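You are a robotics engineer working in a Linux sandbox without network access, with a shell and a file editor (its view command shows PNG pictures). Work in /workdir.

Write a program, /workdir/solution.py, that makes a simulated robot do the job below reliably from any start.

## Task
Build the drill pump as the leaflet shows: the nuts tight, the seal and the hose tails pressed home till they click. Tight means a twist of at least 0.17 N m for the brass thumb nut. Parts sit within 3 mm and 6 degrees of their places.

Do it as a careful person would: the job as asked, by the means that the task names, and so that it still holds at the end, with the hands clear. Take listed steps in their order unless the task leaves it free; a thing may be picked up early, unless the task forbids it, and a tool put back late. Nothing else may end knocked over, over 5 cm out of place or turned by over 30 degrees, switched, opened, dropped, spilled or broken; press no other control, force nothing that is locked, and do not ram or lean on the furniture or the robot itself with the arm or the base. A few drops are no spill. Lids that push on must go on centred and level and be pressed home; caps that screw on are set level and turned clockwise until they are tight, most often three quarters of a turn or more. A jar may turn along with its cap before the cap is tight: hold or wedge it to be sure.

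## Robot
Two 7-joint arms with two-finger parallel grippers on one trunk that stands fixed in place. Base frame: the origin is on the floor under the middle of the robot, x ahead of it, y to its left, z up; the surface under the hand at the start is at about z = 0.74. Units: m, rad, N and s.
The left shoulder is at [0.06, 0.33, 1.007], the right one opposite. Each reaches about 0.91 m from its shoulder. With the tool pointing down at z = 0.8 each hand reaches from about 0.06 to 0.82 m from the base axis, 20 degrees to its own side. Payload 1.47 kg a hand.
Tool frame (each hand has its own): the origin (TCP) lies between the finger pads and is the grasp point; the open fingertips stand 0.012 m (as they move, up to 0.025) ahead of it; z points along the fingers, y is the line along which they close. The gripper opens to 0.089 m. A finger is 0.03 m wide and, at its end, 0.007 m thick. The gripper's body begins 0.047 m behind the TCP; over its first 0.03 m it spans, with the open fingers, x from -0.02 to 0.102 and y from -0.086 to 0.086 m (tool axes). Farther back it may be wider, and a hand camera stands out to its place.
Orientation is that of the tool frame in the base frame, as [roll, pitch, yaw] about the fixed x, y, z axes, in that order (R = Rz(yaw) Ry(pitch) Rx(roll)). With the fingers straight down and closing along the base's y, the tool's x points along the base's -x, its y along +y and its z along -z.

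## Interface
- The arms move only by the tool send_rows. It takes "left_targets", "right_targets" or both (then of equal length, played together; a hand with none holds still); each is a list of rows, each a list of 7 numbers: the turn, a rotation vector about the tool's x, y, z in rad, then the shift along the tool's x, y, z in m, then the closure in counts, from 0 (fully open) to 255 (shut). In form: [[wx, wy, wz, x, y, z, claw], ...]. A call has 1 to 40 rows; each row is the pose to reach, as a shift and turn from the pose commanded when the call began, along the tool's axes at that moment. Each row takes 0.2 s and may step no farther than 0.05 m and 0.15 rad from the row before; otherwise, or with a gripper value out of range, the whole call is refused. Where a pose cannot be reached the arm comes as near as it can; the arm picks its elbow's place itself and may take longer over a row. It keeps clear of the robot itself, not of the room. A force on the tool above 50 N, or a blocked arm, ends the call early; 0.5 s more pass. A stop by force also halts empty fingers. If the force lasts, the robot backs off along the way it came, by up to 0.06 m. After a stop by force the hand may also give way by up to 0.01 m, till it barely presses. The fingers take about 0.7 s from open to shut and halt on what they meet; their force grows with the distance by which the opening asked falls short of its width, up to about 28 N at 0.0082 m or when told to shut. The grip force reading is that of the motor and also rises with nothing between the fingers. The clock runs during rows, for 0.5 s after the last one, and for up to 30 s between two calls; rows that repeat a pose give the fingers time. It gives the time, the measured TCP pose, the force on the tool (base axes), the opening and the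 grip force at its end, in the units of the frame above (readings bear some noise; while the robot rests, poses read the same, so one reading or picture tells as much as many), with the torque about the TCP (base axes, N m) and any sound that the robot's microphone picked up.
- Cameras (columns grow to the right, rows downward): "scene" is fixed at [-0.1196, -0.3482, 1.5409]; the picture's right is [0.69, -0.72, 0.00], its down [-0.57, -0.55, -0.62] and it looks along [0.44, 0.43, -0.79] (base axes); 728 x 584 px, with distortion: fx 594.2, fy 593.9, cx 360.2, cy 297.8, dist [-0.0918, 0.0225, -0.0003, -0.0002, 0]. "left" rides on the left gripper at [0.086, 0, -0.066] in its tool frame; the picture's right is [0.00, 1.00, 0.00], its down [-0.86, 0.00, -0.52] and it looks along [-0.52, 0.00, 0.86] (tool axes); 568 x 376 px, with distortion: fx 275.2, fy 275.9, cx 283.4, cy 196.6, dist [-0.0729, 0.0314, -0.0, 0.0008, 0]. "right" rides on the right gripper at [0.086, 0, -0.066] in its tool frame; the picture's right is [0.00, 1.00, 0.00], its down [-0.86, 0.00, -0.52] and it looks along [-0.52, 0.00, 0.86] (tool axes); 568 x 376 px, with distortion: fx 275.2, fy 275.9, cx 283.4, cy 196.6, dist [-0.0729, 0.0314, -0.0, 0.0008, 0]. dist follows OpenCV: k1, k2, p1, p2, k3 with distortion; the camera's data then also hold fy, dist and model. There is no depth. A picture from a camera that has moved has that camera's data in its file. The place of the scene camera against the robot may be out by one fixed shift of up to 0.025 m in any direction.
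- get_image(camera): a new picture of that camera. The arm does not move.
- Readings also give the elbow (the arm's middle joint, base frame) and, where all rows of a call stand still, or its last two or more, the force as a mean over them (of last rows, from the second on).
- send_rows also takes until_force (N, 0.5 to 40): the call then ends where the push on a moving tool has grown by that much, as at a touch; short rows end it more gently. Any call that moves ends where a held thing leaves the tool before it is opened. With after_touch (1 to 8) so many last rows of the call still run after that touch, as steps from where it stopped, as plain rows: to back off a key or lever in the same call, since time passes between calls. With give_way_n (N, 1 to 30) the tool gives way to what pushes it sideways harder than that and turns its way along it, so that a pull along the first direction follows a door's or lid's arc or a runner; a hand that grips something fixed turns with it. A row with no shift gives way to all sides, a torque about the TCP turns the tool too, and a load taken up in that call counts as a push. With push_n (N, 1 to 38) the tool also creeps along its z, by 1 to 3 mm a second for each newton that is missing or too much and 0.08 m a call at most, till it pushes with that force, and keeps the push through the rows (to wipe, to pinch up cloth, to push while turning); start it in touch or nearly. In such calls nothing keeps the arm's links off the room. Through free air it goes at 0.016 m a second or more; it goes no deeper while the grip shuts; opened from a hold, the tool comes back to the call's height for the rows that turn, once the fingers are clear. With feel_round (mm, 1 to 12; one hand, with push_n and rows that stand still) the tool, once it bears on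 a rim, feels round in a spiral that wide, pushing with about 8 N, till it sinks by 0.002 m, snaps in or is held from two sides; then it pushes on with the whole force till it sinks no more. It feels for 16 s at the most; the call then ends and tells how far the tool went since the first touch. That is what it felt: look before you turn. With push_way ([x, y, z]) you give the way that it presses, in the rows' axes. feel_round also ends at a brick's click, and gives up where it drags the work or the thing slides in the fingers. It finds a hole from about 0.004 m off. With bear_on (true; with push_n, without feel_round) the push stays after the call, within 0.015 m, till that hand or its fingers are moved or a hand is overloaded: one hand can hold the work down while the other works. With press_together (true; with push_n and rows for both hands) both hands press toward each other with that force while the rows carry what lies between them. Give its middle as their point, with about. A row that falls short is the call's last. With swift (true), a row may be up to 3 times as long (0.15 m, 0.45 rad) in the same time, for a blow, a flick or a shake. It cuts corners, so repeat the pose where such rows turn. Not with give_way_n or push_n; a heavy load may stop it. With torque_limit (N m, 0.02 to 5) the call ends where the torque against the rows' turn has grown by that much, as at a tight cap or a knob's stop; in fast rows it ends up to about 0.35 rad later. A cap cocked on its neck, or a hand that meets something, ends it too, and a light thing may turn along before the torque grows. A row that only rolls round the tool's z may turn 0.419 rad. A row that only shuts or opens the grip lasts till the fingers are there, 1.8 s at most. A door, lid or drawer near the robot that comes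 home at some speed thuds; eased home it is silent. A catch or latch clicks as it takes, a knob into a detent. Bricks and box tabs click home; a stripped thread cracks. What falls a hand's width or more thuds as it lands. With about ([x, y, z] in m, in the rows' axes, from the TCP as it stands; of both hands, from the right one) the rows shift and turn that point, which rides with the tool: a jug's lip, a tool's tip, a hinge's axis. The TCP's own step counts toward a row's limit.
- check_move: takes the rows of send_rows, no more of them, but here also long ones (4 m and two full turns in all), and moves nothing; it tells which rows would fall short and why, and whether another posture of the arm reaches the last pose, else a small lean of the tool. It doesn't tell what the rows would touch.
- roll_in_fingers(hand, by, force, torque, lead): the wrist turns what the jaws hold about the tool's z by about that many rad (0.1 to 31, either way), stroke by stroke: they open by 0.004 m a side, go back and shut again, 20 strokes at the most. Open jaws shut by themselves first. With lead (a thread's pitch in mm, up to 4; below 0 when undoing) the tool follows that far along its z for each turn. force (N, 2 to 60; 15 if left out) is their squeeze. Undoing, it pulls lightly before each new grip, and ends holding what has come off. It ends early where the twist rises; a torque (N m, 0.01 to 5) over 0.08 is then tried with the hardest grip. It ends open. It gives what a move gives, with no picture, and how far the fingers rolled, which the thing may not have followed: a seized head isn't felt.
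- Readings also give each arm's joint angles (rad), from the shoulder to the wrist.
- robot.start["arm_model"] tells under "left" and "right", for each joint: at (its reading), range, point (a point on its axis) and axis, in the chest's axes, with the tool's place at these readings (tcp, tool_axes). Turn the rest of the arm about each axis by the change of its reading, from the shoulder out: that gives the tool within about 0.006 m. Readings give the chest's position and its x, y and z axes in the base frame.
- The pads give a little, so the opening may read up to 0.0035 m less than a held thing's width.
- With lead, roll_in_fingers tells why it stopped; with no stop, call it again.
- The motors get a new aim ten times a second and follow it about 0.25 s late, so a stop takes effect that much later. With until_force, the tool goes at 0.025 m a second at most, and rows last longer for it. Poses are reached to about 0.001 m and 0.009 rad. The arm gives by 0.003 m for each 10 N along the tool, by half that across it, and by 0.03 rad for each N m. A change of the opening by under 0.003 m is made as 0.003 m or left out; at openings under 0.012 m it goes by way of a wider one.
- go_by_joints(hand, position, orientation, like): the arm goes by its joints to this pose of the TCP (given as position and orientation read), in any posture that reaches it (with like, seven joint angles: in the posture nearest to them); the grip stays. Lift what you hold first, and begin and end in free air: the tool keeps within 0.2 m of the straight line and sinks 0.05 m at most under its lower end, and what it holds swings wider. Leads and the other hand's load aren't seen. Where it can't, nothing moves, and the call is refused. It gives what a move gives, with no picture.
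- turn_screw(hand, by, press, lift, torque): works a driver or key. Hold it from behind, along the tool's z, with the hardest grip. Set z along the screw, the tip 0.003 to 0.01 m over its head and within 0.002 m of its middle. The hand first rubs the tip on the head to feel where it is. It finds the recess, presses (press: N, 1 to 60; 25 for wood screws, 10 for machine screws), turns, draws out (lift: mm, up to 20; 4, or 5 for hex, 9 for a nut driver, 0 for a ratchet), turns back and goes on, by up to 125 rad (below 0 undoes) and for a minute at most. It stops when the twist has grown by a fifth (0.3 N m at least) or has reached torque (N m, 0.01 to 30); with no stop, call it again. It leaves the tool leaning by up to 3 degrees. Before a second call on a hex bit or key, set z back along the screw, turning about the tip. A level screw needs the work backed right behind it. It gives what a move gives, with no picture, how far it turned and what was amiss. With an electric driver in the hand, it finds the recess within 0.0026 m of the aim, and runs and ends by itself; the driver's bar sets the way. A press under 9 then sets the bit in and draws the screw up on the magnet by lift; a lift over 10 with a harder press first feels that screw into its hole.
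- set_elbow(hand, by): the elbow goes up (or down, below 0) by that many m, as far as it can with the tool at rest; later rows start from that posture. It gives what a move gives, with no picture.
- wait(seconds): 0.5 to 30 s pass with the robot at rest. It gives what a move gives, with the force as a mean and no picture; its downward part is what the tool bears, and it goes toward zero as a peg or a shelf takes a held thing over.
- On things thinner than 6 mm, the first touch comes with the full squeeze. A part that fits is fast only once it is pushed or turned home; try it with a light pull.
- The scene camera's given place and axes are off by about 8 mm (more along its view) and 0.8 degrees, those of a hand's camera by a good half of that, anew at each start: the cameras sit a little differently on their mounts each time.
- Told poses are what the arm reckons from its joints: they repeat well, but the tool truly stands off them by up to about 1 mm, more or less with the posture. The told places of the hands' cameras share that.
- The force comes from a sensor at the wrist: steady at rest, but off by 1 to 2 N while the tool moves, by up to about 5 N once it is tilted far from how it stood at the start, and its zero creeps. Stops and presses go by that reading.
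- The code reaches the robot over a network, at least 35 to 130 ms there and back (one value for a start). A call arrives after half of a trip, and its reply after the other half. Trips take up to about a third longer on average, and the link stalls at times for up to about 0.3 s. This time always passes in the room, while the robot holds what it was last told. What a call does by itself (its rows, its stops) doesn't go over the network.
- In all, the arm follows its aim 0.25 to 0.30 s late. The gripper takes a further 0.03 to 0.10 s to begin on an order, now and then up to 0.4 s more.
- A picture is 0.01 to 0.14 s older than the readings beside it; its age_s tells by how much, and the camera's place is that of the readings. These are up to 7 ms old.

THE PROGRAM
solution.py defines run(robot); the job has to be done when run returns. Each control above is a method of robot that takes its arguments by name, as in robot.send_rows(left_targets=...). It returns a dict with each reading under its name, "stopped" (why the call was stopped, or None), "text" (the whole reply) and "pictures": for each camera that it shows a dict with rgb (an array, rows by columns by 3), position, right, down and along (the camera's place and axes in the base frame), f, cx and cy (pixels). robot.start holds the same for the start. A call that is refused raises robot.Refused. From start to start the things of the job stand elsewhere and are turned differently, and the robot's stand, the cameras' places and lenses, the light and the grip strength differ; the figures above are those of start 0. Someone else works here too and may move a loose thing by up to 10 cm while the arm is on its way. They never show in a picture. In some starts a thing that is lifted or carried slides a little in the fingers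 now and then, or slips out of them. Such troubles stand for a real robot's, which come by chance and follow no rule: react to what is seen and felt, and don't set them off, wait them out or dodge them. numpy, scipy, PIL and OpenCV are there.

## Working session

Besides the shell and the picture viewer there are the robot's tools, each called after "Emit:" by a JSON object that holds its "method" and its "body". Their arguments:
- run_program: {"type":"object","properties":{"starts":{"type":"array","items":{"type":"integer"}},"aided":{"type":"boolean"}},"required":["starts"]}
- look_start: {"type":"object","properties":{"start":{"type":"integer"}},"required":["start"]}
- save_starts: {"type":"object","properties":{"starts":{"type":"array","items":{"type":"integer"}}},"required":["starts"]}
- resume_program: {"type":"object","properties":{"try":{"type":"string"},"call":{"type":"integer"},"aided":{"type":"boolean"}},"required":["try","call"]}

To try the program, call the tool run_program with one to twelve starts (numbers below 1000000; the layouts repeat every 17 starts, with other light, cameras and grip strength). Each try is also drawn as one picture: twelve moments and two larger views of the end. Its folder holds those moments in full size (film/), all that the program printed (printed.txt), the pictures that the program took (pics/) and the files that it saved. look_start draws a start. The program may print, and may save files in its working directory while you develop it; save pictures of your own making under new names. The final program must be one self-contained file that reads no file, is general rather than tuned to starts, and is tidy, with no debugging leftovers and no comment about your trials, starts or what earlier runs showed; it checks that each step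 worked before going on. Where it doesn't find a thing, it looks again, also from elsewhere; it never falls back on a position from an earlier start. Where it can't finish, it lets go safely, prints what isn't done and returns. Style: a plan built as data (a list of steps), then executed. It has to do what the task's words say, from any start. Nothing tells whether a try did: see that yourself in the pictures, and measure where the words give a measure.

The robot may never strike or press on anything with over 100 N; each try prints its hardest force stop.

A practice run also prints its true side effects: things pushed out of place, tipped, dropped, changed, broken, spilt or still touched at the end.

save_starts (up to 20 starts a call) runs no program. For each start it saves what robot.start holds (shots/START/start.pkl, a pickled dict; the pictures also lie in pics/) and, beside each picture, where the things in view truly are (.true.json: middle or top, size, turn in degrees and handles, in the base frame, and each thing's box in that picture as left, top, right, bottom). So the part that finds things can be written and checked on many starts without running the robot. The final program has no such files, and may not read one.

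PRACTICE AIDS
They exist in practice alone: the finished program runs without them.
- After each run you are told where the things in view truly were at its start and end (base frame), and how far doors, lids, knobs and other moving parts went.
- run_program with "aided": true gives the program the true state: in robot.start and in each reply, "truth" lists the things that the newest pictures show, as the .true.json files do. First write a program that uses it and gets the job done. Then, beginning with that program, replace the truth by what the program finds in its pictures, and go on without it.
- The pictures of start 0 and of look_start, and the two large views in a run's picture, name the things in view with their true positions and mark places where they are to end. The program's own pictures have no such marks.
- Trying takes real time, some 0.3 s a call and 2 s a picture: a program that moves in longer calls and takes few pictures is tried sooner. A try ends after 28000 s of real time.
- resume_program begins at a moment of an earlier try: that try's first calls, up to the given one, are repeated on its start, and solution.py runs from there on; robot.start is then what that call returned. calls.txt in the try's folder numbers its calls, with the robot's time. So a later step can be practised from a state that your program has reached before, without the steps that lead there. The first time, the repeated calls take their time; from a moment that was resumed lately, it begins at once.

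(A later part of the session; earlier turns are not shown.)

View /workdir/v/a.png

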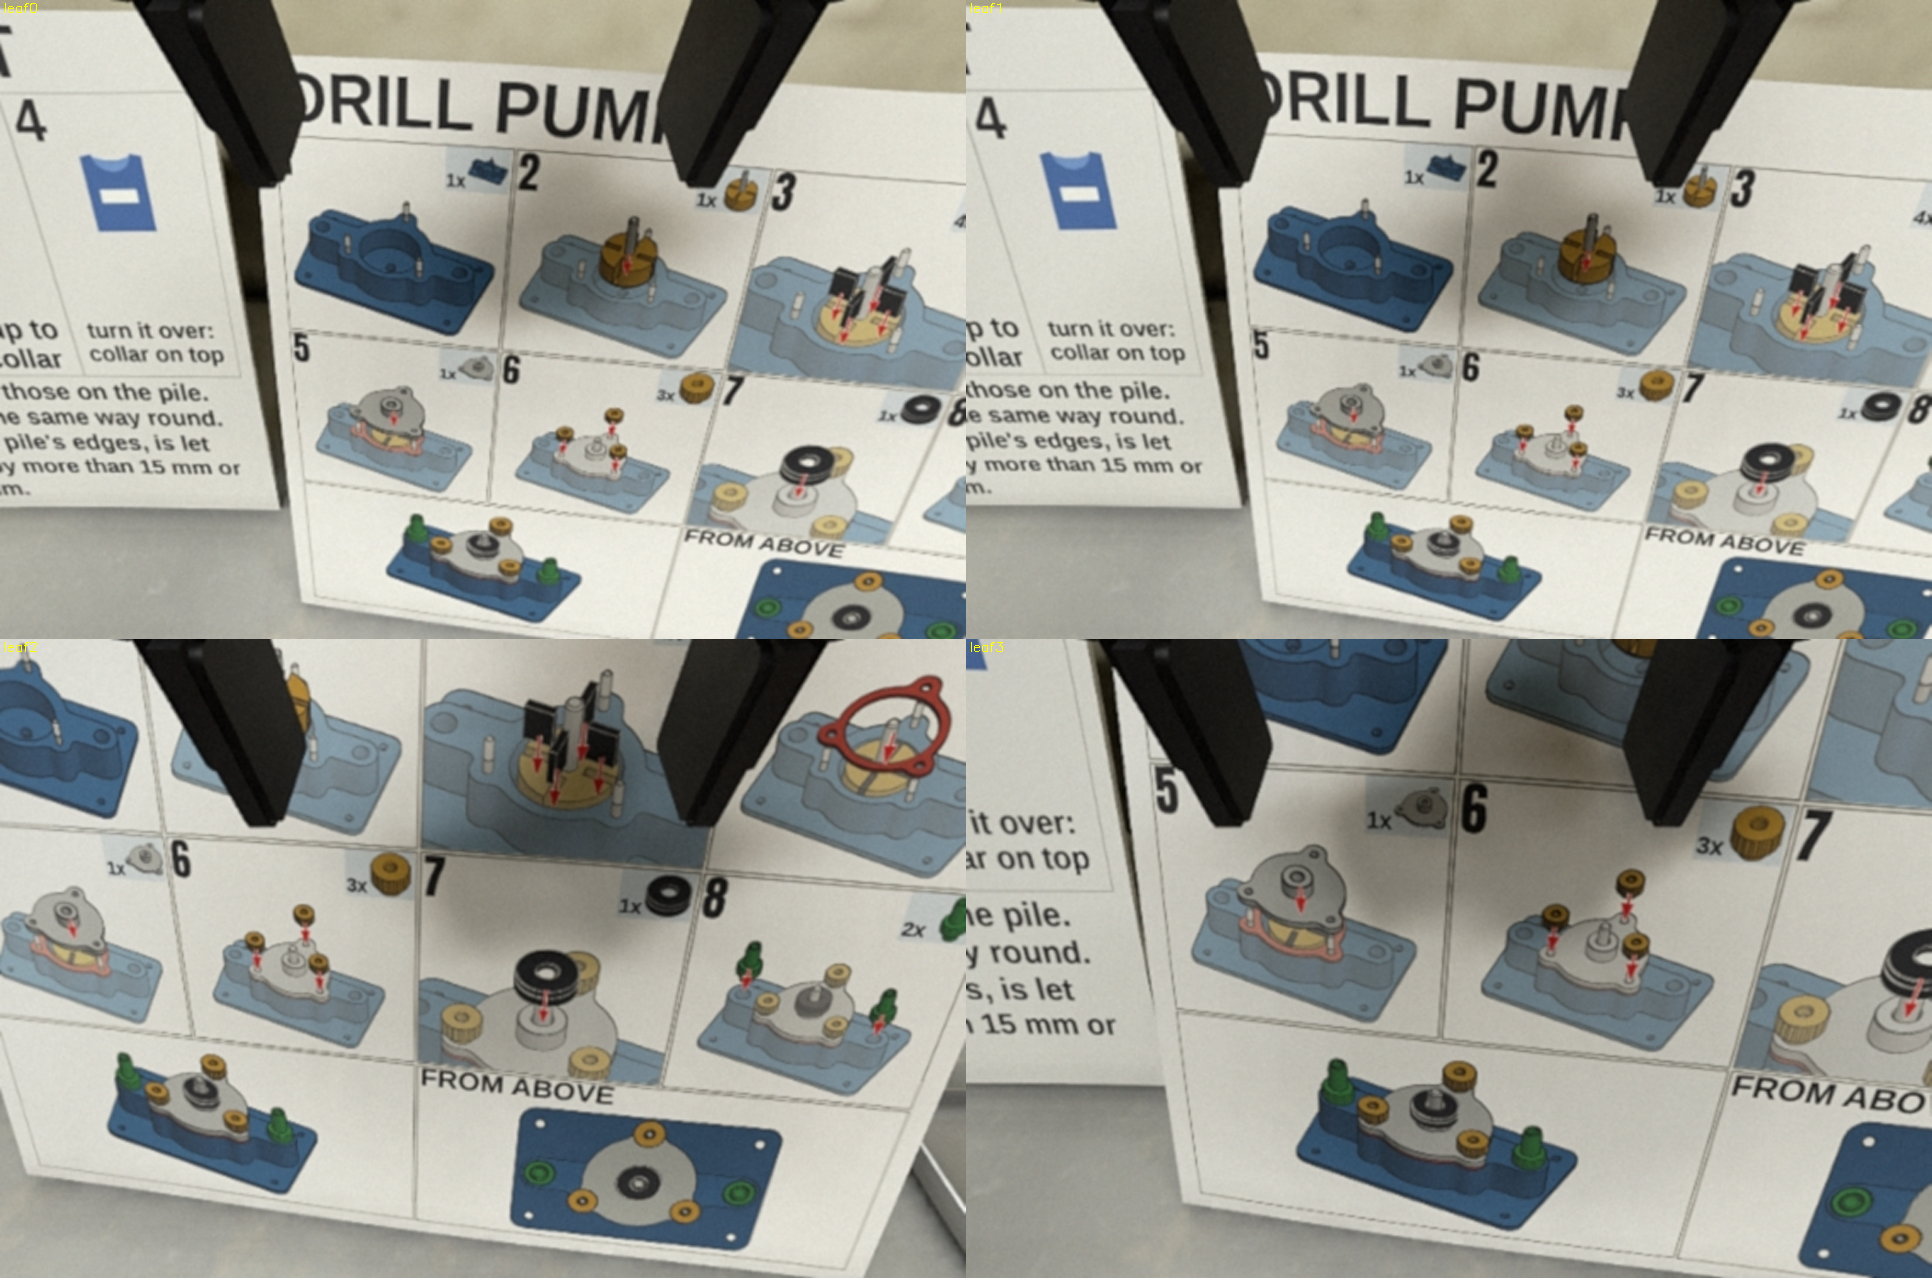

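View /workdir/v/b.png

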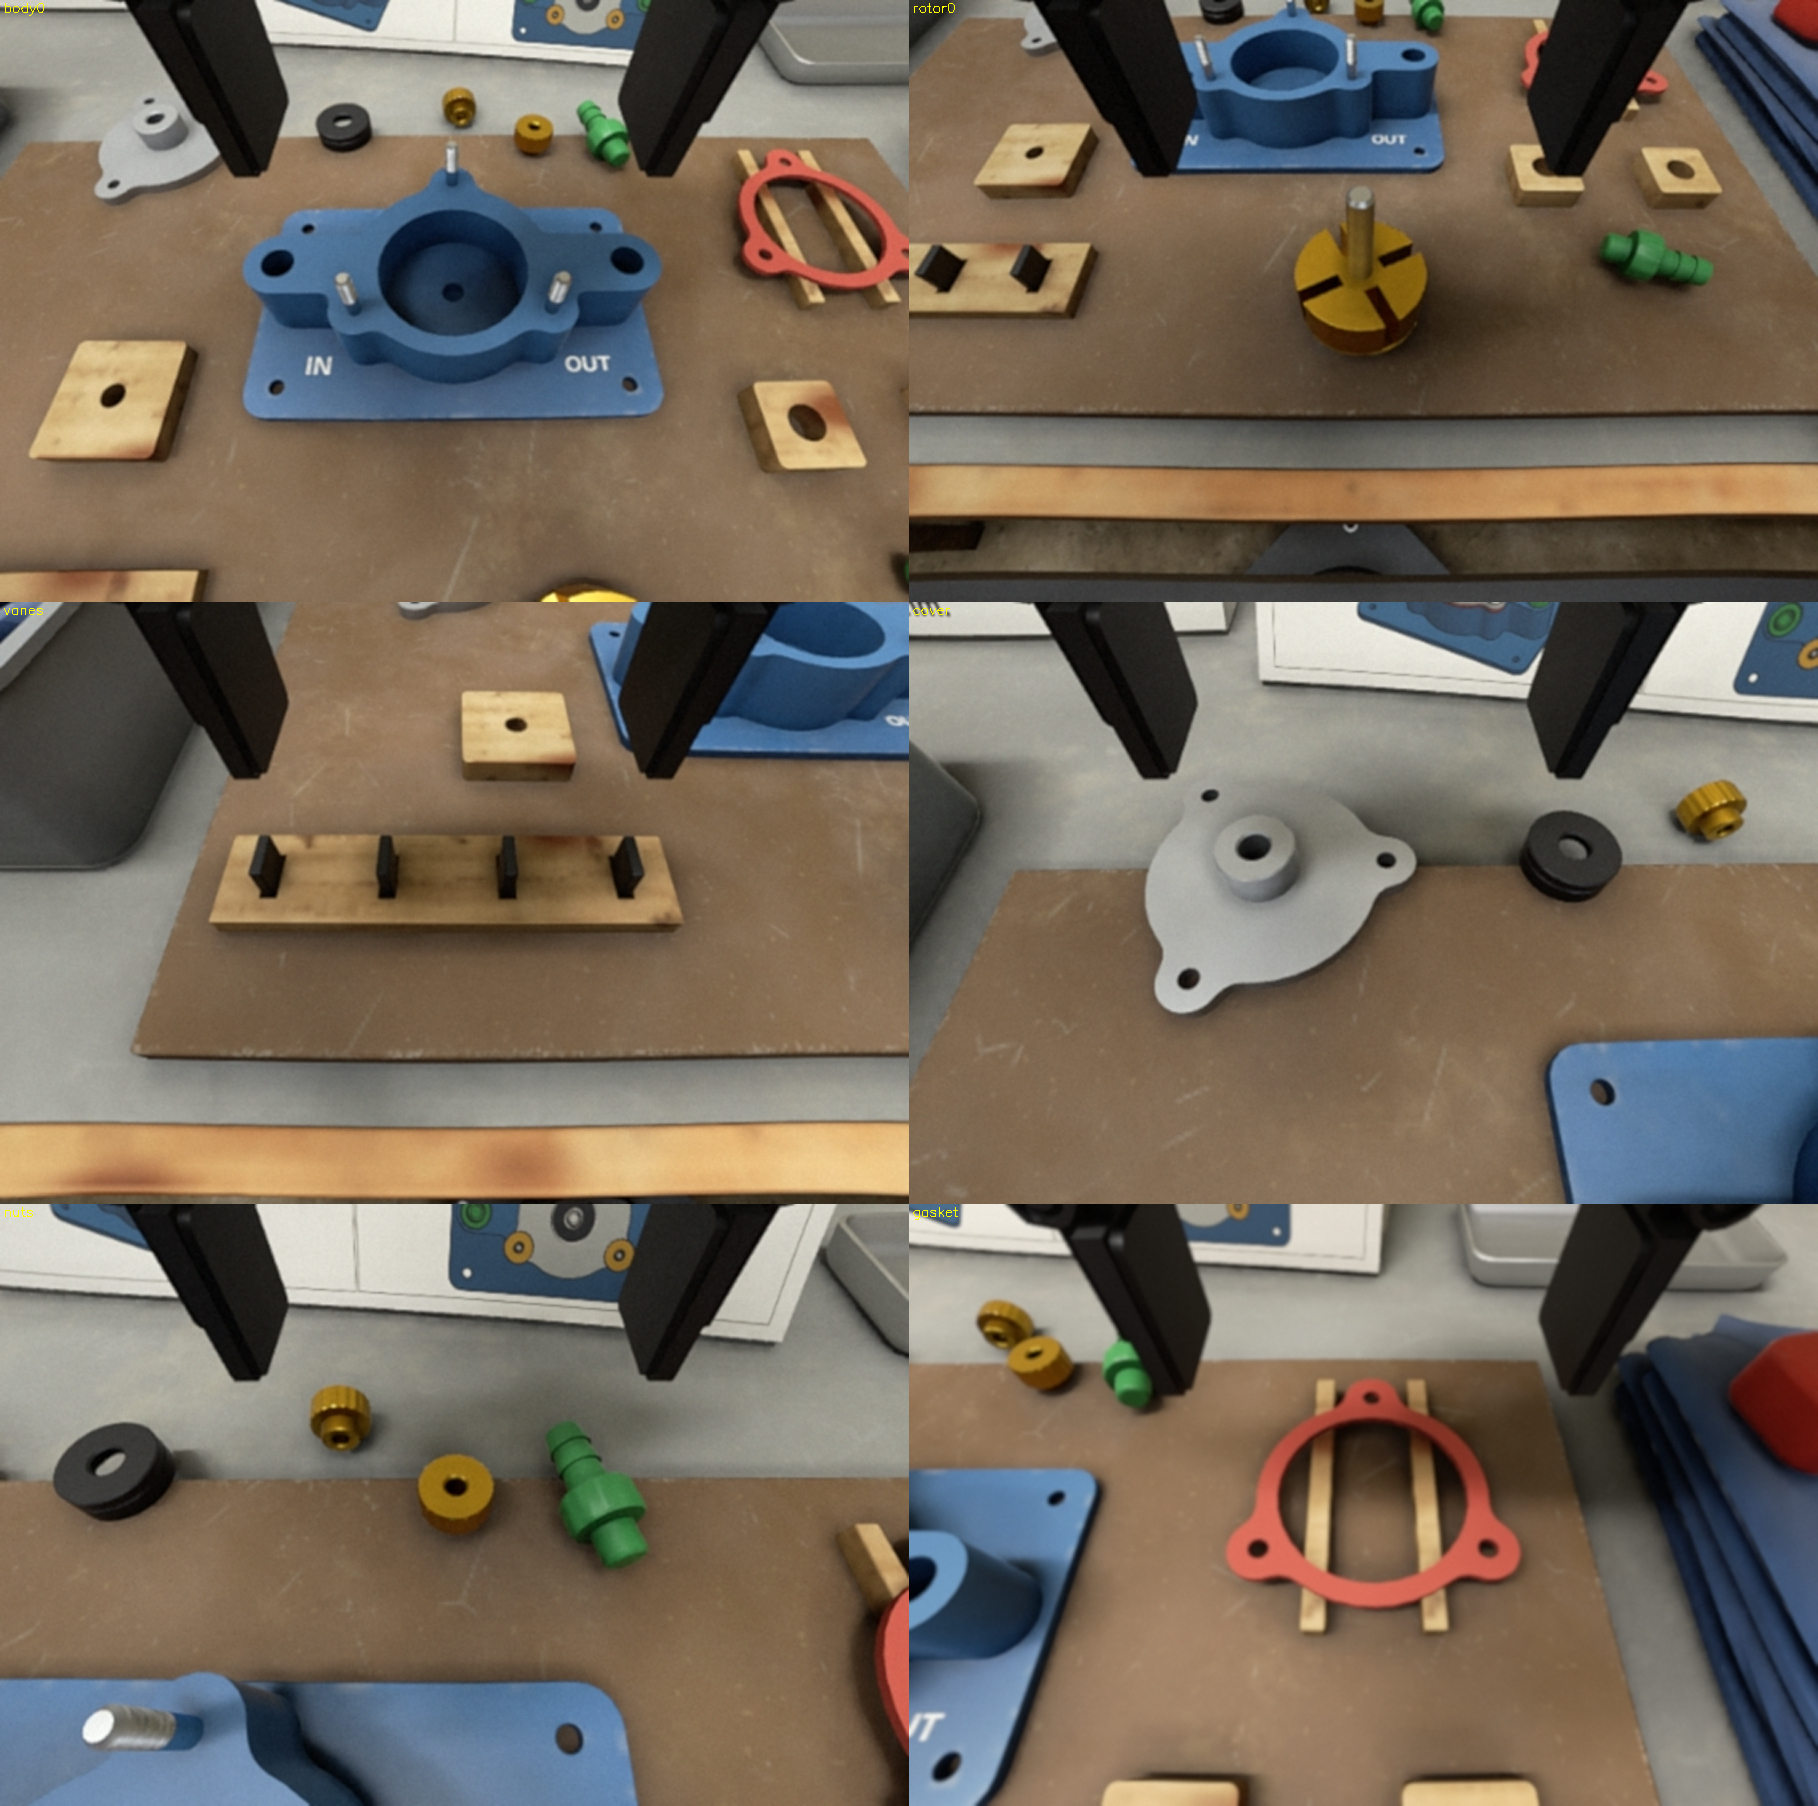

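```bash
cd /workdir; cat > base0.py <<'E'
import numpy as np, pickle, time
from scipy.spatial.transform import Rotation as Rot
def Rz(a): return Rot.from_rotvec([0,0,a]).as_matrix()
def Ry(a): return Rot.from_rotvec([0,a,0]).as_matrix()
def Rx(a): return Rot.from_rotvec([a,0,0]).as_matrix()
DOWN=np.diag([-1.,1,-1])
D=np.radians
def ori(yaw,lean=0): return Rz(D(yaw))@Ry(D(-lean))@DOWN
class Bot:
    def __init__(s,robot):
        s.r=robot; s.last=robot.start; s.claw={'left':0,'right':0}; s.n=0
        s.cmd={h:s.pose(h) for h in ('left','right')}
    def pose(s,h):
        return np.array(s.last[h+'_position']),Rot.from_euler('xyz',s.last[h+'_orientation']).as_matrix()
    def rows(s,h,p,R,claw,step=0.04,turn=0.13):
        p0,R0=s.cmd[h]
        d=R0.T@(np.array(p)-p0); w=Rot.from_matrix(R0.T@R).as_rotvec()
        n=int(max(1,np.ceil(np.linalg.norm(d)/step),np.ceil(np.linalg.norm(w)/turn)))
        return [[*map(float,w*k/n),*map(float,d*k/n),claw] for k in range(1,n+1)]
    def rep(s,h,tag):
        q,Q=s.pose(h); p,R=s.cmd[h]
        print(h[0],tag,np.round(p,4),'err',np.round((q-p)*1000,1),np.round(1000*Rot.from_matrix(Q@R.T).as_rotvec()),'F',s.last[h+'_force'],'T',s.last[h+'_torque'],'w',s.last[h+'_gripper_width'],s.last['stopped'],'t',s.last['time_s'],np.round(s.last[h+'_joint angles'],2), [l for l in s.last['text'].split('\n') if not l.startswith(('left','right','chest','time'))])
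    def go(s,h,p,R=None,claw=None,step=0.04,hold=0,**kw):
        if R is None: R=s.cmd[h][1]
        if claw is not None: s.claw[h]=claw
        rows=s.rows(h,p,R,s.claw[h],step)
        rows+=[rows[-1]]*hold
        s.last=s.r.send_rows(**{h+'_targets':rows[:40]},**kw)
        s.cmd[h]=(np.array(p,float),R)
        s.rep(h,'go')
        if s.last['stopped'] or np.linalg.norm(s.pose(h)[0]-p)>0.004: s.cmd[h]=s.pose(h)
        return s.last
    def wait(s,h,t=0.5):
        s.last=s.r.wait(seconds=t); s.rep(h,'wait')
    def snap(s,c,name):
        r=s.r.get_image(camera=c); r['state']={k:v for k,v in s.last.items() if k!='pictures'}
        pickle.dump(r,open(f'{name}.pkl','wb'))
        return r
    def view(s,h,target,dist,R,name,ang=0):
        a=np.arctan2(.52,.86)+D(ang)
        along=R@np.array([-np.sin(a),0,np.cos(a)])
        s.go(h,np.array(target)-dist*along-R@np.array([0.086,0,-0.066]),R)
        s.wait(h)
        return s.snap(h,name)
E
cat base0.py > solution.py; cat >> solution.py <<'E'
def run(robot):
    b=Bot(robot); t0=time.time()
    b.go('right',[0.3,-0.45,1.1],DOWN)
    B=[0.42,0.02,0.785]
    for i,(yaw,lean,d,ang) in enumerate([(0,0,.2,-10),(0,0,.3,-10),(45,0,.18,-12),(90,-20,.16,0),(90,20,.22,-5),(135,0,.18,-10),(180,0,.18,-10),(180,-30,.16,0),(225,0,.2,-10),(270,0,.18,-10)]):
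        b.view('left',B,d,ori(yaw,lean),f'body{i}',ang)
    b.go('left',[0.4,0.1,1.0],ori(180))
    b.view('left',[0.277,-0.025,0.78],0.17,ori(180,-28),'rotor0')
    b.view('left',[0.277,-0.025,0.78],0.16,ori(120,0),'rotor1',-10)
    b.go('left',[0.3,0.1,1.0],ori(30))
    b.view('left',[0.277,-0.025,0.785],0.18,ori(0,30),'rotor2',-5)
    b.go('left',[0.3,0.2,1.0],ori(60))
    b.view('left',[0.29,0.2,0.76],0.16,ori(90,0),'vanes0',-10)
    b.view('left',[0.29,0.2,0.76],0.15,ori(180,-25),'vanes1')
    b.view('left',[0.375,0.17,0.76],0.14,ori(180,0),'hold0',-10)
    b.view('left',[0.541,0.209,0.76],0.14,ori(180,-25),'cover0')
    b.view('left',[0.541,0.209,0.76],0.14,ori(90,0),'cover1',-10)
    b.view('left',[0.541,0.209,0.76],0.14,ori(0,-25),'cover2')
    b.view('left',[0.554,0.09,0.76],0.12,ori(0,-10),'seal0',-10)
    b.go('left',[0.5,0.1,0.95],ori(0))
    b.go('left',[0.3,0.4,1.1],ori(0))
    for i,(yaw,lean,d,ang) in enumerate([(0,0,.2,-10),(-90,0,.18,-10),(-180,-20,.16,0)]):
        b.view('right',B,d,ori(yaw,lean),f'rbody{i}',ang)
    b.view('right',[0.477,-0.185,0.76],0.14,ori(-180,-25),'gasket0')
    b.view('right',[0.477,-0.185,0.76],0.15,ori(-90,0),'gasket1',-10)
    b.view('right',[0.37,-0.16,0.76],0.13,ori(-90,0),'hold1',-10)
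    b.view('right',[0.298,-0.172,0.764],0.11,ori(-20,0),'tail0',-15)
    b.view('right',[0.209,-0.246,0.751],0.11,ori(-82,0),'nut0',-15)
    b.view('right',[0.54,-0.05,0.76],0.13,ori(-73,0),'nut1',-15)
    b.go('right',[0.5,-0.1,0.95],ori(-60))
    print('real',time.time()-t0)
E
```

```text
(no output)
```

Emit:
{"method": "run_program", "body": {"starts": [0], "aided": true}}

```text
start 0: the program ran to its end; ended at 126 s after 94 calls; force stops 0; side effects: none; picture: runs/003_start0/film.png
truly, at the start (base frame, m): pump rotor middle [0.277, -0.025, 0.791], turned 117.0 degrees; pump vane middle [0.29, 0.27, 0.764], turned 0.0 degrees; pump vane middle [0.29, 0.225, 0.764], turned 0.0 degrees; pump vane middle [0.29, 0.18, 0.764], turned 0.0 degrees; pump vane middle [0.29, 0.135, 0.764], turned 0.0 degrees; pump gasket middle [0.477, -0.185, 0.763], turned -90.0 degrees; pump cover middle [0.541, 0.209, 0.763], turned 65.0 degrees; brass thumb nut middle [0.54, -0.031, 0.761], turned 85.0 degrees; brass thumb nut middle [0.581, 0.014, 0.751], turned 97.0 degrees; brass thumb nut middle [0.209, -0.246, 0.751], turned 98.0 degrees; shaft seal middle [0.554, 0.09, 0.758], turned 69.0 degrees; hose tail middle [0.541, -0.075, 0.764], turned 17.0 degrees; hose tail middle [0.298, -0.172, 0.764], turned -110.0 degrees; pump body middle [0.426, 0.02, 0.784], turned -90.0 degrees; pump parts board middle [0.39, 0.02, 0.753], turned -90.0 degrees; chalk reel middle [0.495, -0.366, 0.794], turned -78.0 degrees
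truly, at the end (base frame, m): pump vane middle [0.29, 0.27, 0.764], turned 0.0 degrees; pump vane middle [0.29, 0.225, 0.764], turned 0.0 degrees; pump vane middle [0.29, 0.18, 0.764], turned 0.0 degrees; pump gasket middle [0.477, -0.185, 0.763], turned -90.0 degrees; pump cover middle [0.541, 0.209, 0.763], turned 65.0 degrees; brass thumb nut middle [0.54, -0.031, 0.761], turned 85.0 degrees; brass thumb nut middle [0.581, 0.014, 0.751], turned 97.0 degrees; shaft seal middle [0.554, 0.09, 0.758], turned 69.0 degrees; hose tail middle [0.539, -0.069, 0.765], turned 106.0 degrees; hose tail middle [0.292, -0.17, 0.765], turned 160.0 degrees; pump body middle [0.427, 0.017, 0.784], turned -89.0 degrees; pump parts board middle [0.39, 0.02, 0.753], turned -90.0 degrees; drill pump leaflet middle [0.758, 0.007, 0.873], turned -97.0 degrees; chalk reel middle [0.495, -0.366, 0.794], turned -78.0 degrees; earplug box middle [0.375, -0.365, 0.791], turned -98.0 degrees; blue work t-shirt middle [0.449, 0.457, 0.79], its own corners (two of the hem, then the upper outer ends) [[0.406, 0.358, 0.746], [0.424, 0.39, 0.745], [0.489, 0.36, 0.774], [0.474, 0.36, 0.748]], the middle of its top edge [0.47, 0.516, 0.822], 12% lying open
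9 -1.48  2.3   0.98  0.74  0.24] []
r wait [0.3927 0.02   0.8505] err [-0.2 -0.6 -0.1] [-0.  5.  5.] F [0.3, 0.2, 0.4] T [-0.01, 0.06, 0.0] w 0.0888 None t 103.0 [ 2.33  0.89 -1.48  2.3   0.98  0.74  0.24] []
r go [ 0.442 -0.185  0.803] err [-0.5 -0.5  0.2] [-4.  1.  1.] F [0.4, 0.5, 0.4] T [-0.05, 0.09, -0.03] w 0.0888 None t 105.0 [ 2.03  0.55 -1.35  2.64  1.4   0.23 -0.56] []
r wait [ 0.442 -0.185  0.803] err [-0.5 -0.5  0.2] [-8.  1. -1.] F [0.5, 0.6, 0.6] T [-0.06, 0.12, -0.03] w 0.0888 None t 106.1 [ 2.03  0.56 -1.35  2.64  1.4   0.23 -0.55] []
r go [ 0.477  -0.2169  0.8339] err [ 0.  -0.7  0.2] [-2. -0.  0.] F [0.0, 0.4, 0.3] T [-0.04, -0.01, 0.01] w 0.0888 None t 109.5 [ 1.59  0.38 -1.34  2.34  0.52  0.79 -1.69] []
r wait [ 0.477  -0.2169  0.8339] err [-0.3 -0.6  0.1] [-2. -0.  0.] F [0.0, 0.1, 0.5] T [-0.01, 0.01, 0.0] w 0.0888 None t 110.7 [ 1.59  0.37 -1.34  2.34  0.52  0.78 -1.7 ] []
r go [ 0.37   -0.1991  0.8152] err [ 0.  -0.5  0.2] [-2. -6.  0.] F [0.0, 0.4, 0.3] T [-0.05, 0.02, 0.0] w 0.0888 None t 112.1 [ 2.34  0.45 -1.87  2.68  0.67  0.72 -1.66] []
r wait [ 0.37   -0.1991  0.8152] err [ 0.2 -0.4  0.2] [-2. -2.  0.] F [0.1, 0.4, 0.4] T [-0.06, 0.02, 0.0] w 0.0888 None t 113.2 [ 2.34  0.44 -1.87  2.67  0.67  0.72 -1.66] []
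r go [ 0.35   -0.1909  0.8037] err [-0.3 -0.7  0. ] [ 1. -2.  1.] F [0.3, 0.2, 0.5] T [-0.02, 0.05, 0.0] w 0.0888 None t 116.0 [ 2.62  0.31 -2.09  2.75  0.48  0.6  -2.7 ] []
r wait [ 0.35   -0.1909  0.8037] err [-0.  -0.6  0.3] [ 1. -4.  0.] F [0.2, 0.3, 0.5] T [-0.04, 0.04, 0.0] w 0.0888 None t 117.1 [ 2.61  0.31 -2.09  2.75  0.48  0.6  -2.7 ] []
r go [ 0.2167 -0.3008  0.7907] err [50.  40.5  5. ] [ -5.  -0. 405.] F [0.2, 0.6, 0.2] T [-0.09, 0.05, 0.0] w 0.0888 None t 119.2 [ 2.78  0.8  -2.17  3.06  0.9   0.84 -2.38] []
r wait [ 0.2667 -0.2603  0.7957] err [0.3 0.3 0.1] [-0.  2.  4.] F [0.3, 0.6, 0.4] T [-0.07, 0.06, 0.0] w 0.0888 None t 120.3 [ 2.78  0.79 -2.17  3.05  0.9   0.84 -2.38] []
r go [ 0.5546 -0.0976  0.8189] err [0.  0.9 0.2] [2. 1. 5.] F [-0.1, 0.6, 0.4] T [-0.08, -0.02, 0.0] w 0.0888 None t 122.9 [ 1.3   0.73 -1.01  1.86  0.74  0.99 -1.92] []
r wait [ 0.5546 -0.0976  0.8189] err [-0.1  0.2  0.2] [ 4. -3.  5.] F [-0.1, 0.5, 0.3] T [-0.07, -0.02, 0.0] w 0.0888 None t 124.0 [ 1.31  0.72 -1.01  1.87  0.75  0.98 -1.92] []
r go [ 0.5  -0.1   0.95] err [ 0.  -0.4 -0.1] [11. -0. -0.] F [-0.5, 0.5, 0.3] T [-0.06, -0.05, 0.0] w 0.0888 None t 125.6 [ 1.7   0.36 -1.35  1.96  0.4   1.13 -1.91] []
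real 87.74989700317383
```

```bash
cd /workdir; cut -c1-200 runs/003_start0/printed.txt | sed 's/w 0.0888//; s/  */ /g' | head -75
```

```text
r go [ 0.3 -0.45 1.1 ] err [-0.5 -0.9 -0.1] [ 0. -4. -2.] F [0.2, 0.4, 0.2] T [-0.05, 0.04, 0.0] None t 2.4 [ 0.97 -1.18 -0.64 2.19 -0.64 1.96 -2.72] []
l go [0.4338 0.02 0.9055] err [ 0.1 -0.9 0.9] [2. 0. 0.] F [0.1, -0.1, 0.5] T [0.0, 0.01, 0.01] None t 4.1 [ 0.79 0.12 -0.1 2.08 0.01 0.95 -2.46] []
l wait [0.4338 0.02 0.9055] err [-0.2 -0.6 0.4] [1. 0. 0.] F [-0.1, 0.2, 0.0] T [-0.03, -0.01, 0.0] None t 5.2 [ 0.79 0.12 -0.1 2.08 0.02 0.94 -2.46] []
l go [0.3977 0.02 0.9988] err [-0.5 0.1 0.1] [ 1. -2. 0.] F [0.1, 0.4, -0.4] T [-0.06, 0.02, 0.0] None t 6.6 [ 0.81 -0.06 -0.06 2.02 -0. 1.18 -2.39] []
l wait [0.3977 0.02 0.9988] err [-0.4 -0.1 0.2] [1. 0. 0.] F [0.0, 0.3, -0.2] T [-0.04, 0.0, 0.01] None t 7.7 [ 0.81 -0.06 -0.06 2.01 -0. 1.18 -2.4 ] []
l go [0.439 0.039 0.889] err [-0.1 0.1 -0.2] [3. 5. 1.] F [-0.1, 0.2, 0.4] T [-0.05, -0.02, 0.01] None t 9.9 [ 0.75 0.12 -0.1 2.13 0.02 0.9 -1.71] []
l wait [0.439 0.039 0.889] err [ 0.3 -0.4 0.2] [ 1. 4. -2.] F [-0.1, 0.2, 0.1] T [-0.03, -0.01, 0.0] None t 11.1 [ 0.75 0.12 -0.1 2.13 0.02 0.9 -1.72] []
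l go [0.42 0.0473 0.8505] err [0.3 0. 0.4] [ 2. -1. 0.] F [0.0, 0.0, -0.2] T [-0.02, 0.0, 0.0] None t 13.3 [ 0.68 0.05 -0.1 2.41 0.57 0.56 -1.45] []
l wait [0.42 0.0473 0.8505] err [ 0.3 -0.1 0.3] [ 4. -2. -1.] F [-0.1, -0.1, -0.1] T [-0.01, -0.01, 0.01] None t 14.4 [ 0.69 0.05 -0.1 2.41 0.57 0.56 -1.45] []
l go [ 0.42 -0.0353 0.9048] err [ 0.2 -0.1 0. ] [-0. -3. 1.] F [-0.3, 0.2, -0.1] T [-0.03, -0.04, -0.02] None t 16.6 [ 1. 0.41 -0.13 1.66 -0.18 1.34 -0.63] []
l wait [ 0.42 -0.0353 0.9048] err [ 0.2 -0.1 0.1] [-0. -1. -1.] F [0.0, 0.3, 0.0] T [-0.04, 0.0, -0.01] None t 17.7 [ 1. 0.41 -0.13 1.66 -0.18 1.34 -0.64] []
l go [0.4051 0.0349 0.8869] err [ 0.4 -0.5 -0.2] [-2. -1. 1.] F [-0.1, -0.1, -0.2] T [0.01, -0.01, 0.02] None t 19.9 [ 0.92 0.05 -0.21 2.23 0.01 0.86 -0.09] []
l wait [0.4051 0.0349 0.8869] err [ 0.3 -0.4 0. ] [-0. -3. 1.] F [0.1, 0.0, -0.1] T [0.0, 0.01, 0.01] None t 21.1 [ 0.92 0.05 -0.21 2.23 0.01 0.86 -0.09] []
l go [0.399 0.02 0.8869] err [ 0.4 -0.9 0.6] [ 2. -2. 0.] F [0.0, 0.2, 0.0] T [-0.04, 0.02, -0.01] None t 23.3 [ 0.94 0.07 -0.2 2.2 0.02 0.87 0.73] []
l wait [0.399 0.02 0.8869] err [ 0.7 -0.5 0.6] [ 2. -2. -2.] F [0.1, 0.3, 0.0] T [-0.05, 0.02, -0.01] None t 24.4 [ 0.94 0.07 -0.2 2.2 0.02 0.87 0.73] []
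l go [0.3818 0.02 0.8448] err [-0.2 -0.3 -0.2] [-3. -0. 1.] F [0.2, 0.7, -0.4] T [-0.08, 0.0, -0.03] None t 26.2 [ 0.98 0. -0.14 2.52 -1.02 0.45 1.75] []
l wait [0.3818 0.02 0.8448] err [ 0.3 -0.7 0.3] [ 1. -1. 0.] F [0.1, 0.4, -0.1] T [-0.07, 0.02, -0.02] None t 27.4 [ 0.98 0. -0.14 2.52 -1.02 0.45 1.74] []
l go [0.4102 0.0102 0.9055] err [-0.2 -0.6 0.7] [-4. 3. -1.] F [0.1, -0.2, 0.2] T [0.03, 0.02, 0.0] None t 29.8 [ 0.9 0.09 -0.16 2.12 0.02 0.94 1.51] []
l wait [0.4102 0.0102 0.9055] err [-0. -0.2 0.7] [-2. 4. -1.] F [-0.1, 0.1, -0.2] T [-0.02, -0.03, 0.0] None t 30.9 [ 0.9 0.09 -0.16 2.12 0.02 0.94 1.51] []
l go [ 0.42 -0.001 0.8869] err [-0.4 -0.8 -0.3] [-1. 6. 3.] F [0.0, 0.2, 0.0] T [-0.03, 0.01, 0.01] None t 33.1 [ 0.93 0.16 -0.19 2.09 0.04 0.9 2.28] []
l wait [ 0.42 -0.001 0.8869] err [-0.2 -0.7 0. ] [-2. 4. 2.] F [0.1, 0.3, 0.0] T [-0.04, 0.03, 0.01] None t 34.2 [ 0.92 0.16 -0.19 2.09 0.04 0.9 2.28] []
l go [0.4 0.1 1. ] err [ 0.2 -0.2 0.2] [-2. 4. -4.] F [-0.6, 0.1, -0.3] T [-0.02, -0.09, 0.01] None t 37.6 [ 0.96 -0.23 -0.34 2.17 -0.08 1.19 0.66] []
l go [ 0.2414 -0.025 0.8511] err [ 0.7 -0.2 0.4] [ 1. 2. -5.] F [-0.1, 0.3, -0.1] T [-0.03, -0.01, -0.01] None t 40.5 [ 0.98 -0.1 0.28 2.58 -0.77 0.65 1.88] []
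l wait [ 0.2414 -0.025 0.8511] err [ 0.7 -0.1 0.4] [ 1. 2. -5.] F [-0.1, 0.3, 0.0] T [-0.05, -0.01, -0.02] None t 41.7 [ 0.98 -0.1 0.28 2.58 -0.77 0.65 1.88] []
l go [ 2.629e-01 -5.000e-04 8.632e-01] err [ 0.9 -0.1 1. ] [-2. -0. -5.] F [-0.1, 0.1, -0.1] T [-0.02, -0.02, 0.0] None t 44.3 [ 1.1 -0.12 -0.08 2.49 -0.01 0.76 -0.02] []
l wait [ 2.629e-01 -5.000e-04 8.632e-01] err [ 0.9 -0.1 0.8] [-1. -2. -4.] F [0.0, 0.2, -0.1] T [-0.03, 0.01, 0.0] None t 45.4 [ 1.1 -0.12 -0.08 2.49 -0.02 0.76 -0.02] []
l go [0.3 0.1 1. ] err [ 0.9 -0.1 0.7] [-1. 2. 2.] F [0.6, 0.6, -0.2] T [-0.08, 0.04, 0.01] None t 48.9 [ 1.27 -0.54 -0.42 2.4 -0.22 1.25 -1.64] []
l go [ 0.235 -0.025 0.8711] err [0.6 0.2 0.5] [ 1. -1. 6.] F [0.2, 0.6, 0.4] T [-0.09, 0.04, -0.05] None t 50.8 [ 1.34 -0.14 -0.02 2.57 -0.8 0.75 -1.22] []
l wait [ 0.235 -0.025 0.8711] err [0.6 0.5 0.5] [ 1. -1. 6.] F [0.0, 0.4, 0.0] T [-0.05, 0.0, -0.03] None t 51.9 [ 1.34 -0.15 -0.03 2.57 -0.8 0.75 -1.22] []
l go [0.3 0.2 1. ] err [ 0.1 -0.8 -0.3] [-4. 1. -2.] F [0.0, 0.3, -0.1] T [-0.05, 0.0, 0.01] None t 55.4 [ 1.06 -0.8 -0.43 2.54 -0.31 1.36 -1.28] []
l go [0.29 0.2282 0.8432] err [-0.5 -0.6 -0.4] [-3. 2. -5.] F [-0.1, 0.2, -0.2] T [-0.03, -0.01, 0.0] None t 57.0 [ 0.85 -0.65 -0.51 2.94 -0.4 0.83 -0.86] []
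l wait [0.29 0.2282 0.8432] err [-0.1 -0.8 -0. ] [-3. -0. 3.] F [-0.1, 0.2, 0.1] T [-0.03, -0.01, 0.0] None t 58.2 [ 0.85 -0.65 -0.5 2.94 -0.4 0.83 -0.85] []
l go [0.256 0.2 0.813] err [11.9 6.9 9.1] [ 102. 109. -461.] F [0.0, 0.4, -0.2] T [-0.05, 0.0, -0.01] None t 62.1 [ 1.43 -1.67 -1.28 3.16 -1.57 1.55 0.96] []
l wait [0.2679 0.2069 0.8221] err [0.1 0. 0.1] [ 2. -1. -1.] F [-0.1, 0.4, -0.2] T [-0.07, -0.01, -0.01] None t 63.3 [ 1.43 -1.67 -1.27 3.16 -1.57 1.55 0.96] []
l go [0.3395 0.17 0.8246] err [-1. 0.4 0.5] [ 1. -5. 2.] F [-0.4, 0.4, -0.3] T [-0.07, -0.06, 0.0] None t 65.9 [ 1.97 -1.49 -1.35 2.63 -1.35 1.6 1.47] []
l wait [0.3395 0.17 0.8246] err [-1. 0.4 0.5] [ 1. -5. 2.] F [-0.3, 0.3, -0.4] T [-0.06, -0.04, 0.0] None t 67.0 [ 1.97 -1.49 -1.35 2.63 -1.35 1.6 1.47] []
l go [0.506 0.209 0.803] err [-0.3 -0.1 1.1] [-3. -2. 2.] F [-0.2, 0.3, -0.1] T [-0.05, -0.03, -0.02] None t 69.6 [ 1.92 -1.49 -1.55 2.49 -1.93 1.4 1.32] []
l wait [0.506 0.209 0.803] err [-0.2 0.1 1.2] [-3. -2. 2.] F [-0.3, 0.4, -0.1] T [-0.06, -0.04, -0.02] None t 70.8 [ 1.92 -1.49 -1.55 2.49 -1.93 1.4 1.32] []
l go [0.541 0.2445 0.8246] err [-0.3 0.5 2.2] [ 2. -4. 2.] F [0.0, 0.3, -0.1] T [-0.05, 0.0, 0.01] None t 74.2 [ 2.09 -1.41 -1.48 2.04 -1.39 1.57 -0.57] []
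l wait [0.541 0.2445 0.8246] err [-0.5 0. 1.8] [ 2. -4. 3.] F [-0.2, 0.1, -0.3] T [-0.02, -0.02, 0.0] None t 75.3 [ 2.09 -1.41 -1.48 2.04 -1.4 1.57 -0.57] []
l go [0.576 0.209 0.803] err [-0.6 0.1 1.5] [ 0. -0. 3.] F [-0.2, -0.2, -0.1] T [0.01, -0.02, -0.01] None t 79.5 [ 2.56 -1.52 -1.51 1.34 -1.22 1.95 -2.3 ] []
l wait [0.576 0.209 0.803] err [-0.6 0.1 1.5] [ 0. -0. 3.] F [-0.2, -0.1, -0.1] T [0.0, -0.02, 0.0] None t 80.6 [ 2.56 -1.52 -1.51 1.34 -1.22 1.95 -2.3 ] []
l go [0.604 0.09 0.7978] err [0.1 1.1 1.6] [-3. -4. -1.] F [0.0, 0.1, -0.5] T [-0.03, 0.0, 0.01] None t 82.6 [ 2.74 -1.52 -1.52 1.37 -1.38 1.72 -2.15] []
l wait [0.604 0.09 0.7978] err [-0.1 1.1 1.6] [-3. -4. -1.] F [-0.2, 0.0, -0.3] T [-0.02, -0.02, 0.0] None t 83.7 [ 2.74 -1.52 -1.52 1.37 -1.38 1.72 -2.15] []
l go [0.5 0.1 0.95] err [-1.7 0.8 1.4] [ 2. -4. 2.] F [-0.1, 0.2, 0.0] T [-0.04, -0.02, 0.0] None t 85.7 [ 2.48 -1.34 -1.23 1.86 -1.25 1.82 -1.86] []
l go [0.3 0.4 1.1] err [-1.6 -0.8 0.4] [2. 0. 2.] F [-0.3, 0.2, -0.2] T [-0.05, -0.03, -0.01] None t 89.2 [ 1.7 -1.54 -0.5 2.15 -0.76 2.37 -2.06] []
r go [0.4338 0.02 0.9055] err [ 0.5 -0.8 0.2] [-4. 0. -4.] F [-0.1, 0.4, 0.4] T [-0.07, -0.01, 0.0] None t 92.7 [ 1.61 0.33 -0.94 1.96 0.31 1. -2.61] []
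r wait [0.4338 0.02 0.9055] err [-0.3 -0.4 -0.1] [-1. -2. -2.] F [-0.2, 0.2, 0.3] T [-0.03, -0.02, 0.0] None t 93.9 [ 1.62 0.32 -0.94 1.97 0.31 1. -2.61] []
r go [ 0.42 -0.001 0.8869] err [ 0.1 -0.5 -0.6] [-4. 2. -2.] F [0.0, 0.0, 0.3] T [0.01, 0.01, 0.0] None t 97.3 [ 1.89 0.44 -1.25 2.07 0.5 0.99 -1.19] []
r wait [ 0.42 -0.001 0.8869] err [ 0.1 -0.2 -0.5] [-3. 4. 2.] F [0.0, 0.4, 0.2] T [-0.05, 0.01, 0.0] None t 98.4 [ 1.89 0.44 -1.25 2.07 0.5 0.99 -1.19] []
r go [0.3927 0.02 0.8505] err [-0.1 -0.4 0.1] [1. 3. 3.] F [0.0, 0.1, 0.5] T [-0.01, 0.03, 0.0] None t 101.8 [ 2.33 0.89 -1.48 2.3 0.98 0.74 0.24] []
r wait [0.3927 0.02 0.8505] err [-0.2 -0.6 -0.1] [-0. 5. 5.] F [0.3, 0.2, 0.4] T [-0.01, 0.06, 0.0] None t 103.0 [ 2.33 0.89 -1.48 2.3 0.98 0.74 0.24] []
r go [ 0.442 -0.185 0.803] err [-0.5 -0.5 0.2] [-4. 1. 1.] F [0.4, 0.5, 0.4] T [-0.05, 0.09, -0.03] None t 105.0 [ 2.03 0.55 -1.35 2.64 1.4 0.23 -0.56] []
r wait [ 0.442 -0.185 0.803] err [-0.5 -0.5 0.2] [-8. 1. -1.] F [0.5, 0.6, 0.6] T [-0.06, 0.12, -0.03] None t 106.1 [ 2.03 0.56 -1.35 2.64 1.4 0.23 -0.55] []
r go [ 0.477 -0.2169 0.8339] err [ 0. -0.7 0.2] [-2. -0. 0.] F [0.0, 0.4, 0.3] T [-0.04, -0.01, 0.01] None t 109.5 [ 1.59 0.38 -1.34 2.34 0.52 0.79 -1.69] []
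r wait [ 0.477 -0.2169 0.8339] err [-0.3 -0.6 0.1] [-2. -0. 0.] F [0.0, 0.1, 0.5] T [-0.01, 0.01, 0.0] None t 110.7 [ 1.59 0.37 -1.34 2.34 0.52 0.78 -1.7 ] []
r go [ 0.37 -0.1991 0.8152] err [ 0. -0.5 0.2] [-2. -6. 0.] F [0.0, 0.4, 0.3] T [-0.05, 0.02, 0.0] None t 112.1 [ 2.34 0.45 -1.87 2.68 0.67 0.72 -1.66] []
r wait [ 0.37 -0.1991 0.8152] err [ 0.2 -0.4 0.2] [-2. -2. 0.] F [0.1, 0.4, 0.4] T [-0.06, 0.02, 0.0] None t 113.2 [ 2.34 0.44 -1.87 2.67 0.67 0.72 -1.66] []
r go [ 0.35 -0.1909 0.8037] err [-0.3 -0.7 0. ] [ 1. -2. 1.] F [0.3, 0.2, 0.5] T [-0.02, 0.05, 0.0] None t 116.0 [ 2.62 0.31 -2.09 2.75 0.48 0.6 -2.7 ] []
r wait [ 0.35 -0.1909 0.8037] err [-0. -0.6 0.3] [ 1. -4. 0.] F [0.2, 0.3, 0.5] T [-0.04, 0.04, 0.0] None t 117.1 [ 2.61 0.31 -2.09 2.75 0.48 0.6 -2.7 ] []
r go [ 0.2167 -0.3008 0.7907] err [50. 40.5 5. ] [ -5. -0. 405.] F [0.2, 0.6, 0.2] T [-0.09, 0.05, 0.0] None t 119.2 [ 2.78 0.8 -2.17 3.06 0.9 0.84 -2.38] []
r wait [ 0.2667 -0.2603 0.7957] err [0.3 0.3 0.1] [-0. 2. 4.] F [0.3, 0.6, 0.4] T [-0.07, 0.06, 0.0] None t 120.3 [ 2.78 0.79 -2.17 3.05 0.9 0.84 -2.38] []
r go [ 0.5546 -0.0976 0.8189] err [0. 0.9 0.2] [2. 1. 5.] F [-0.1, 0.6, 0.4] T [-0.08, -0.02, 0.0] None t 122.9 [ 1.3 0.73 -1.01 1.86 0.74 0.99 -1.92] []
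r wait [ 0.5546 -0.0976 0.8189] err [-0.1 0.2 0.2] [ 4. -3. 5.] F [-0.1, 0.5, 0.3] T [-0.07, -0.02, 0.0] None t 124.0 [ 1.31 0.72 -1.01 1.87 0.75 0.98 -1.92] []
r go [ 0.5 -0.1 0.95] err [ 0. -0.4 -0.1] [11. -0. -0.] F [-0.5, 0.5, 0.3] T [-0.06, -0.05, 0.0] None t 125.6 [ 1.7 0.36 -1.35 1.96 0.4 1.13 -1.91] []
real 87.74989700317383
```

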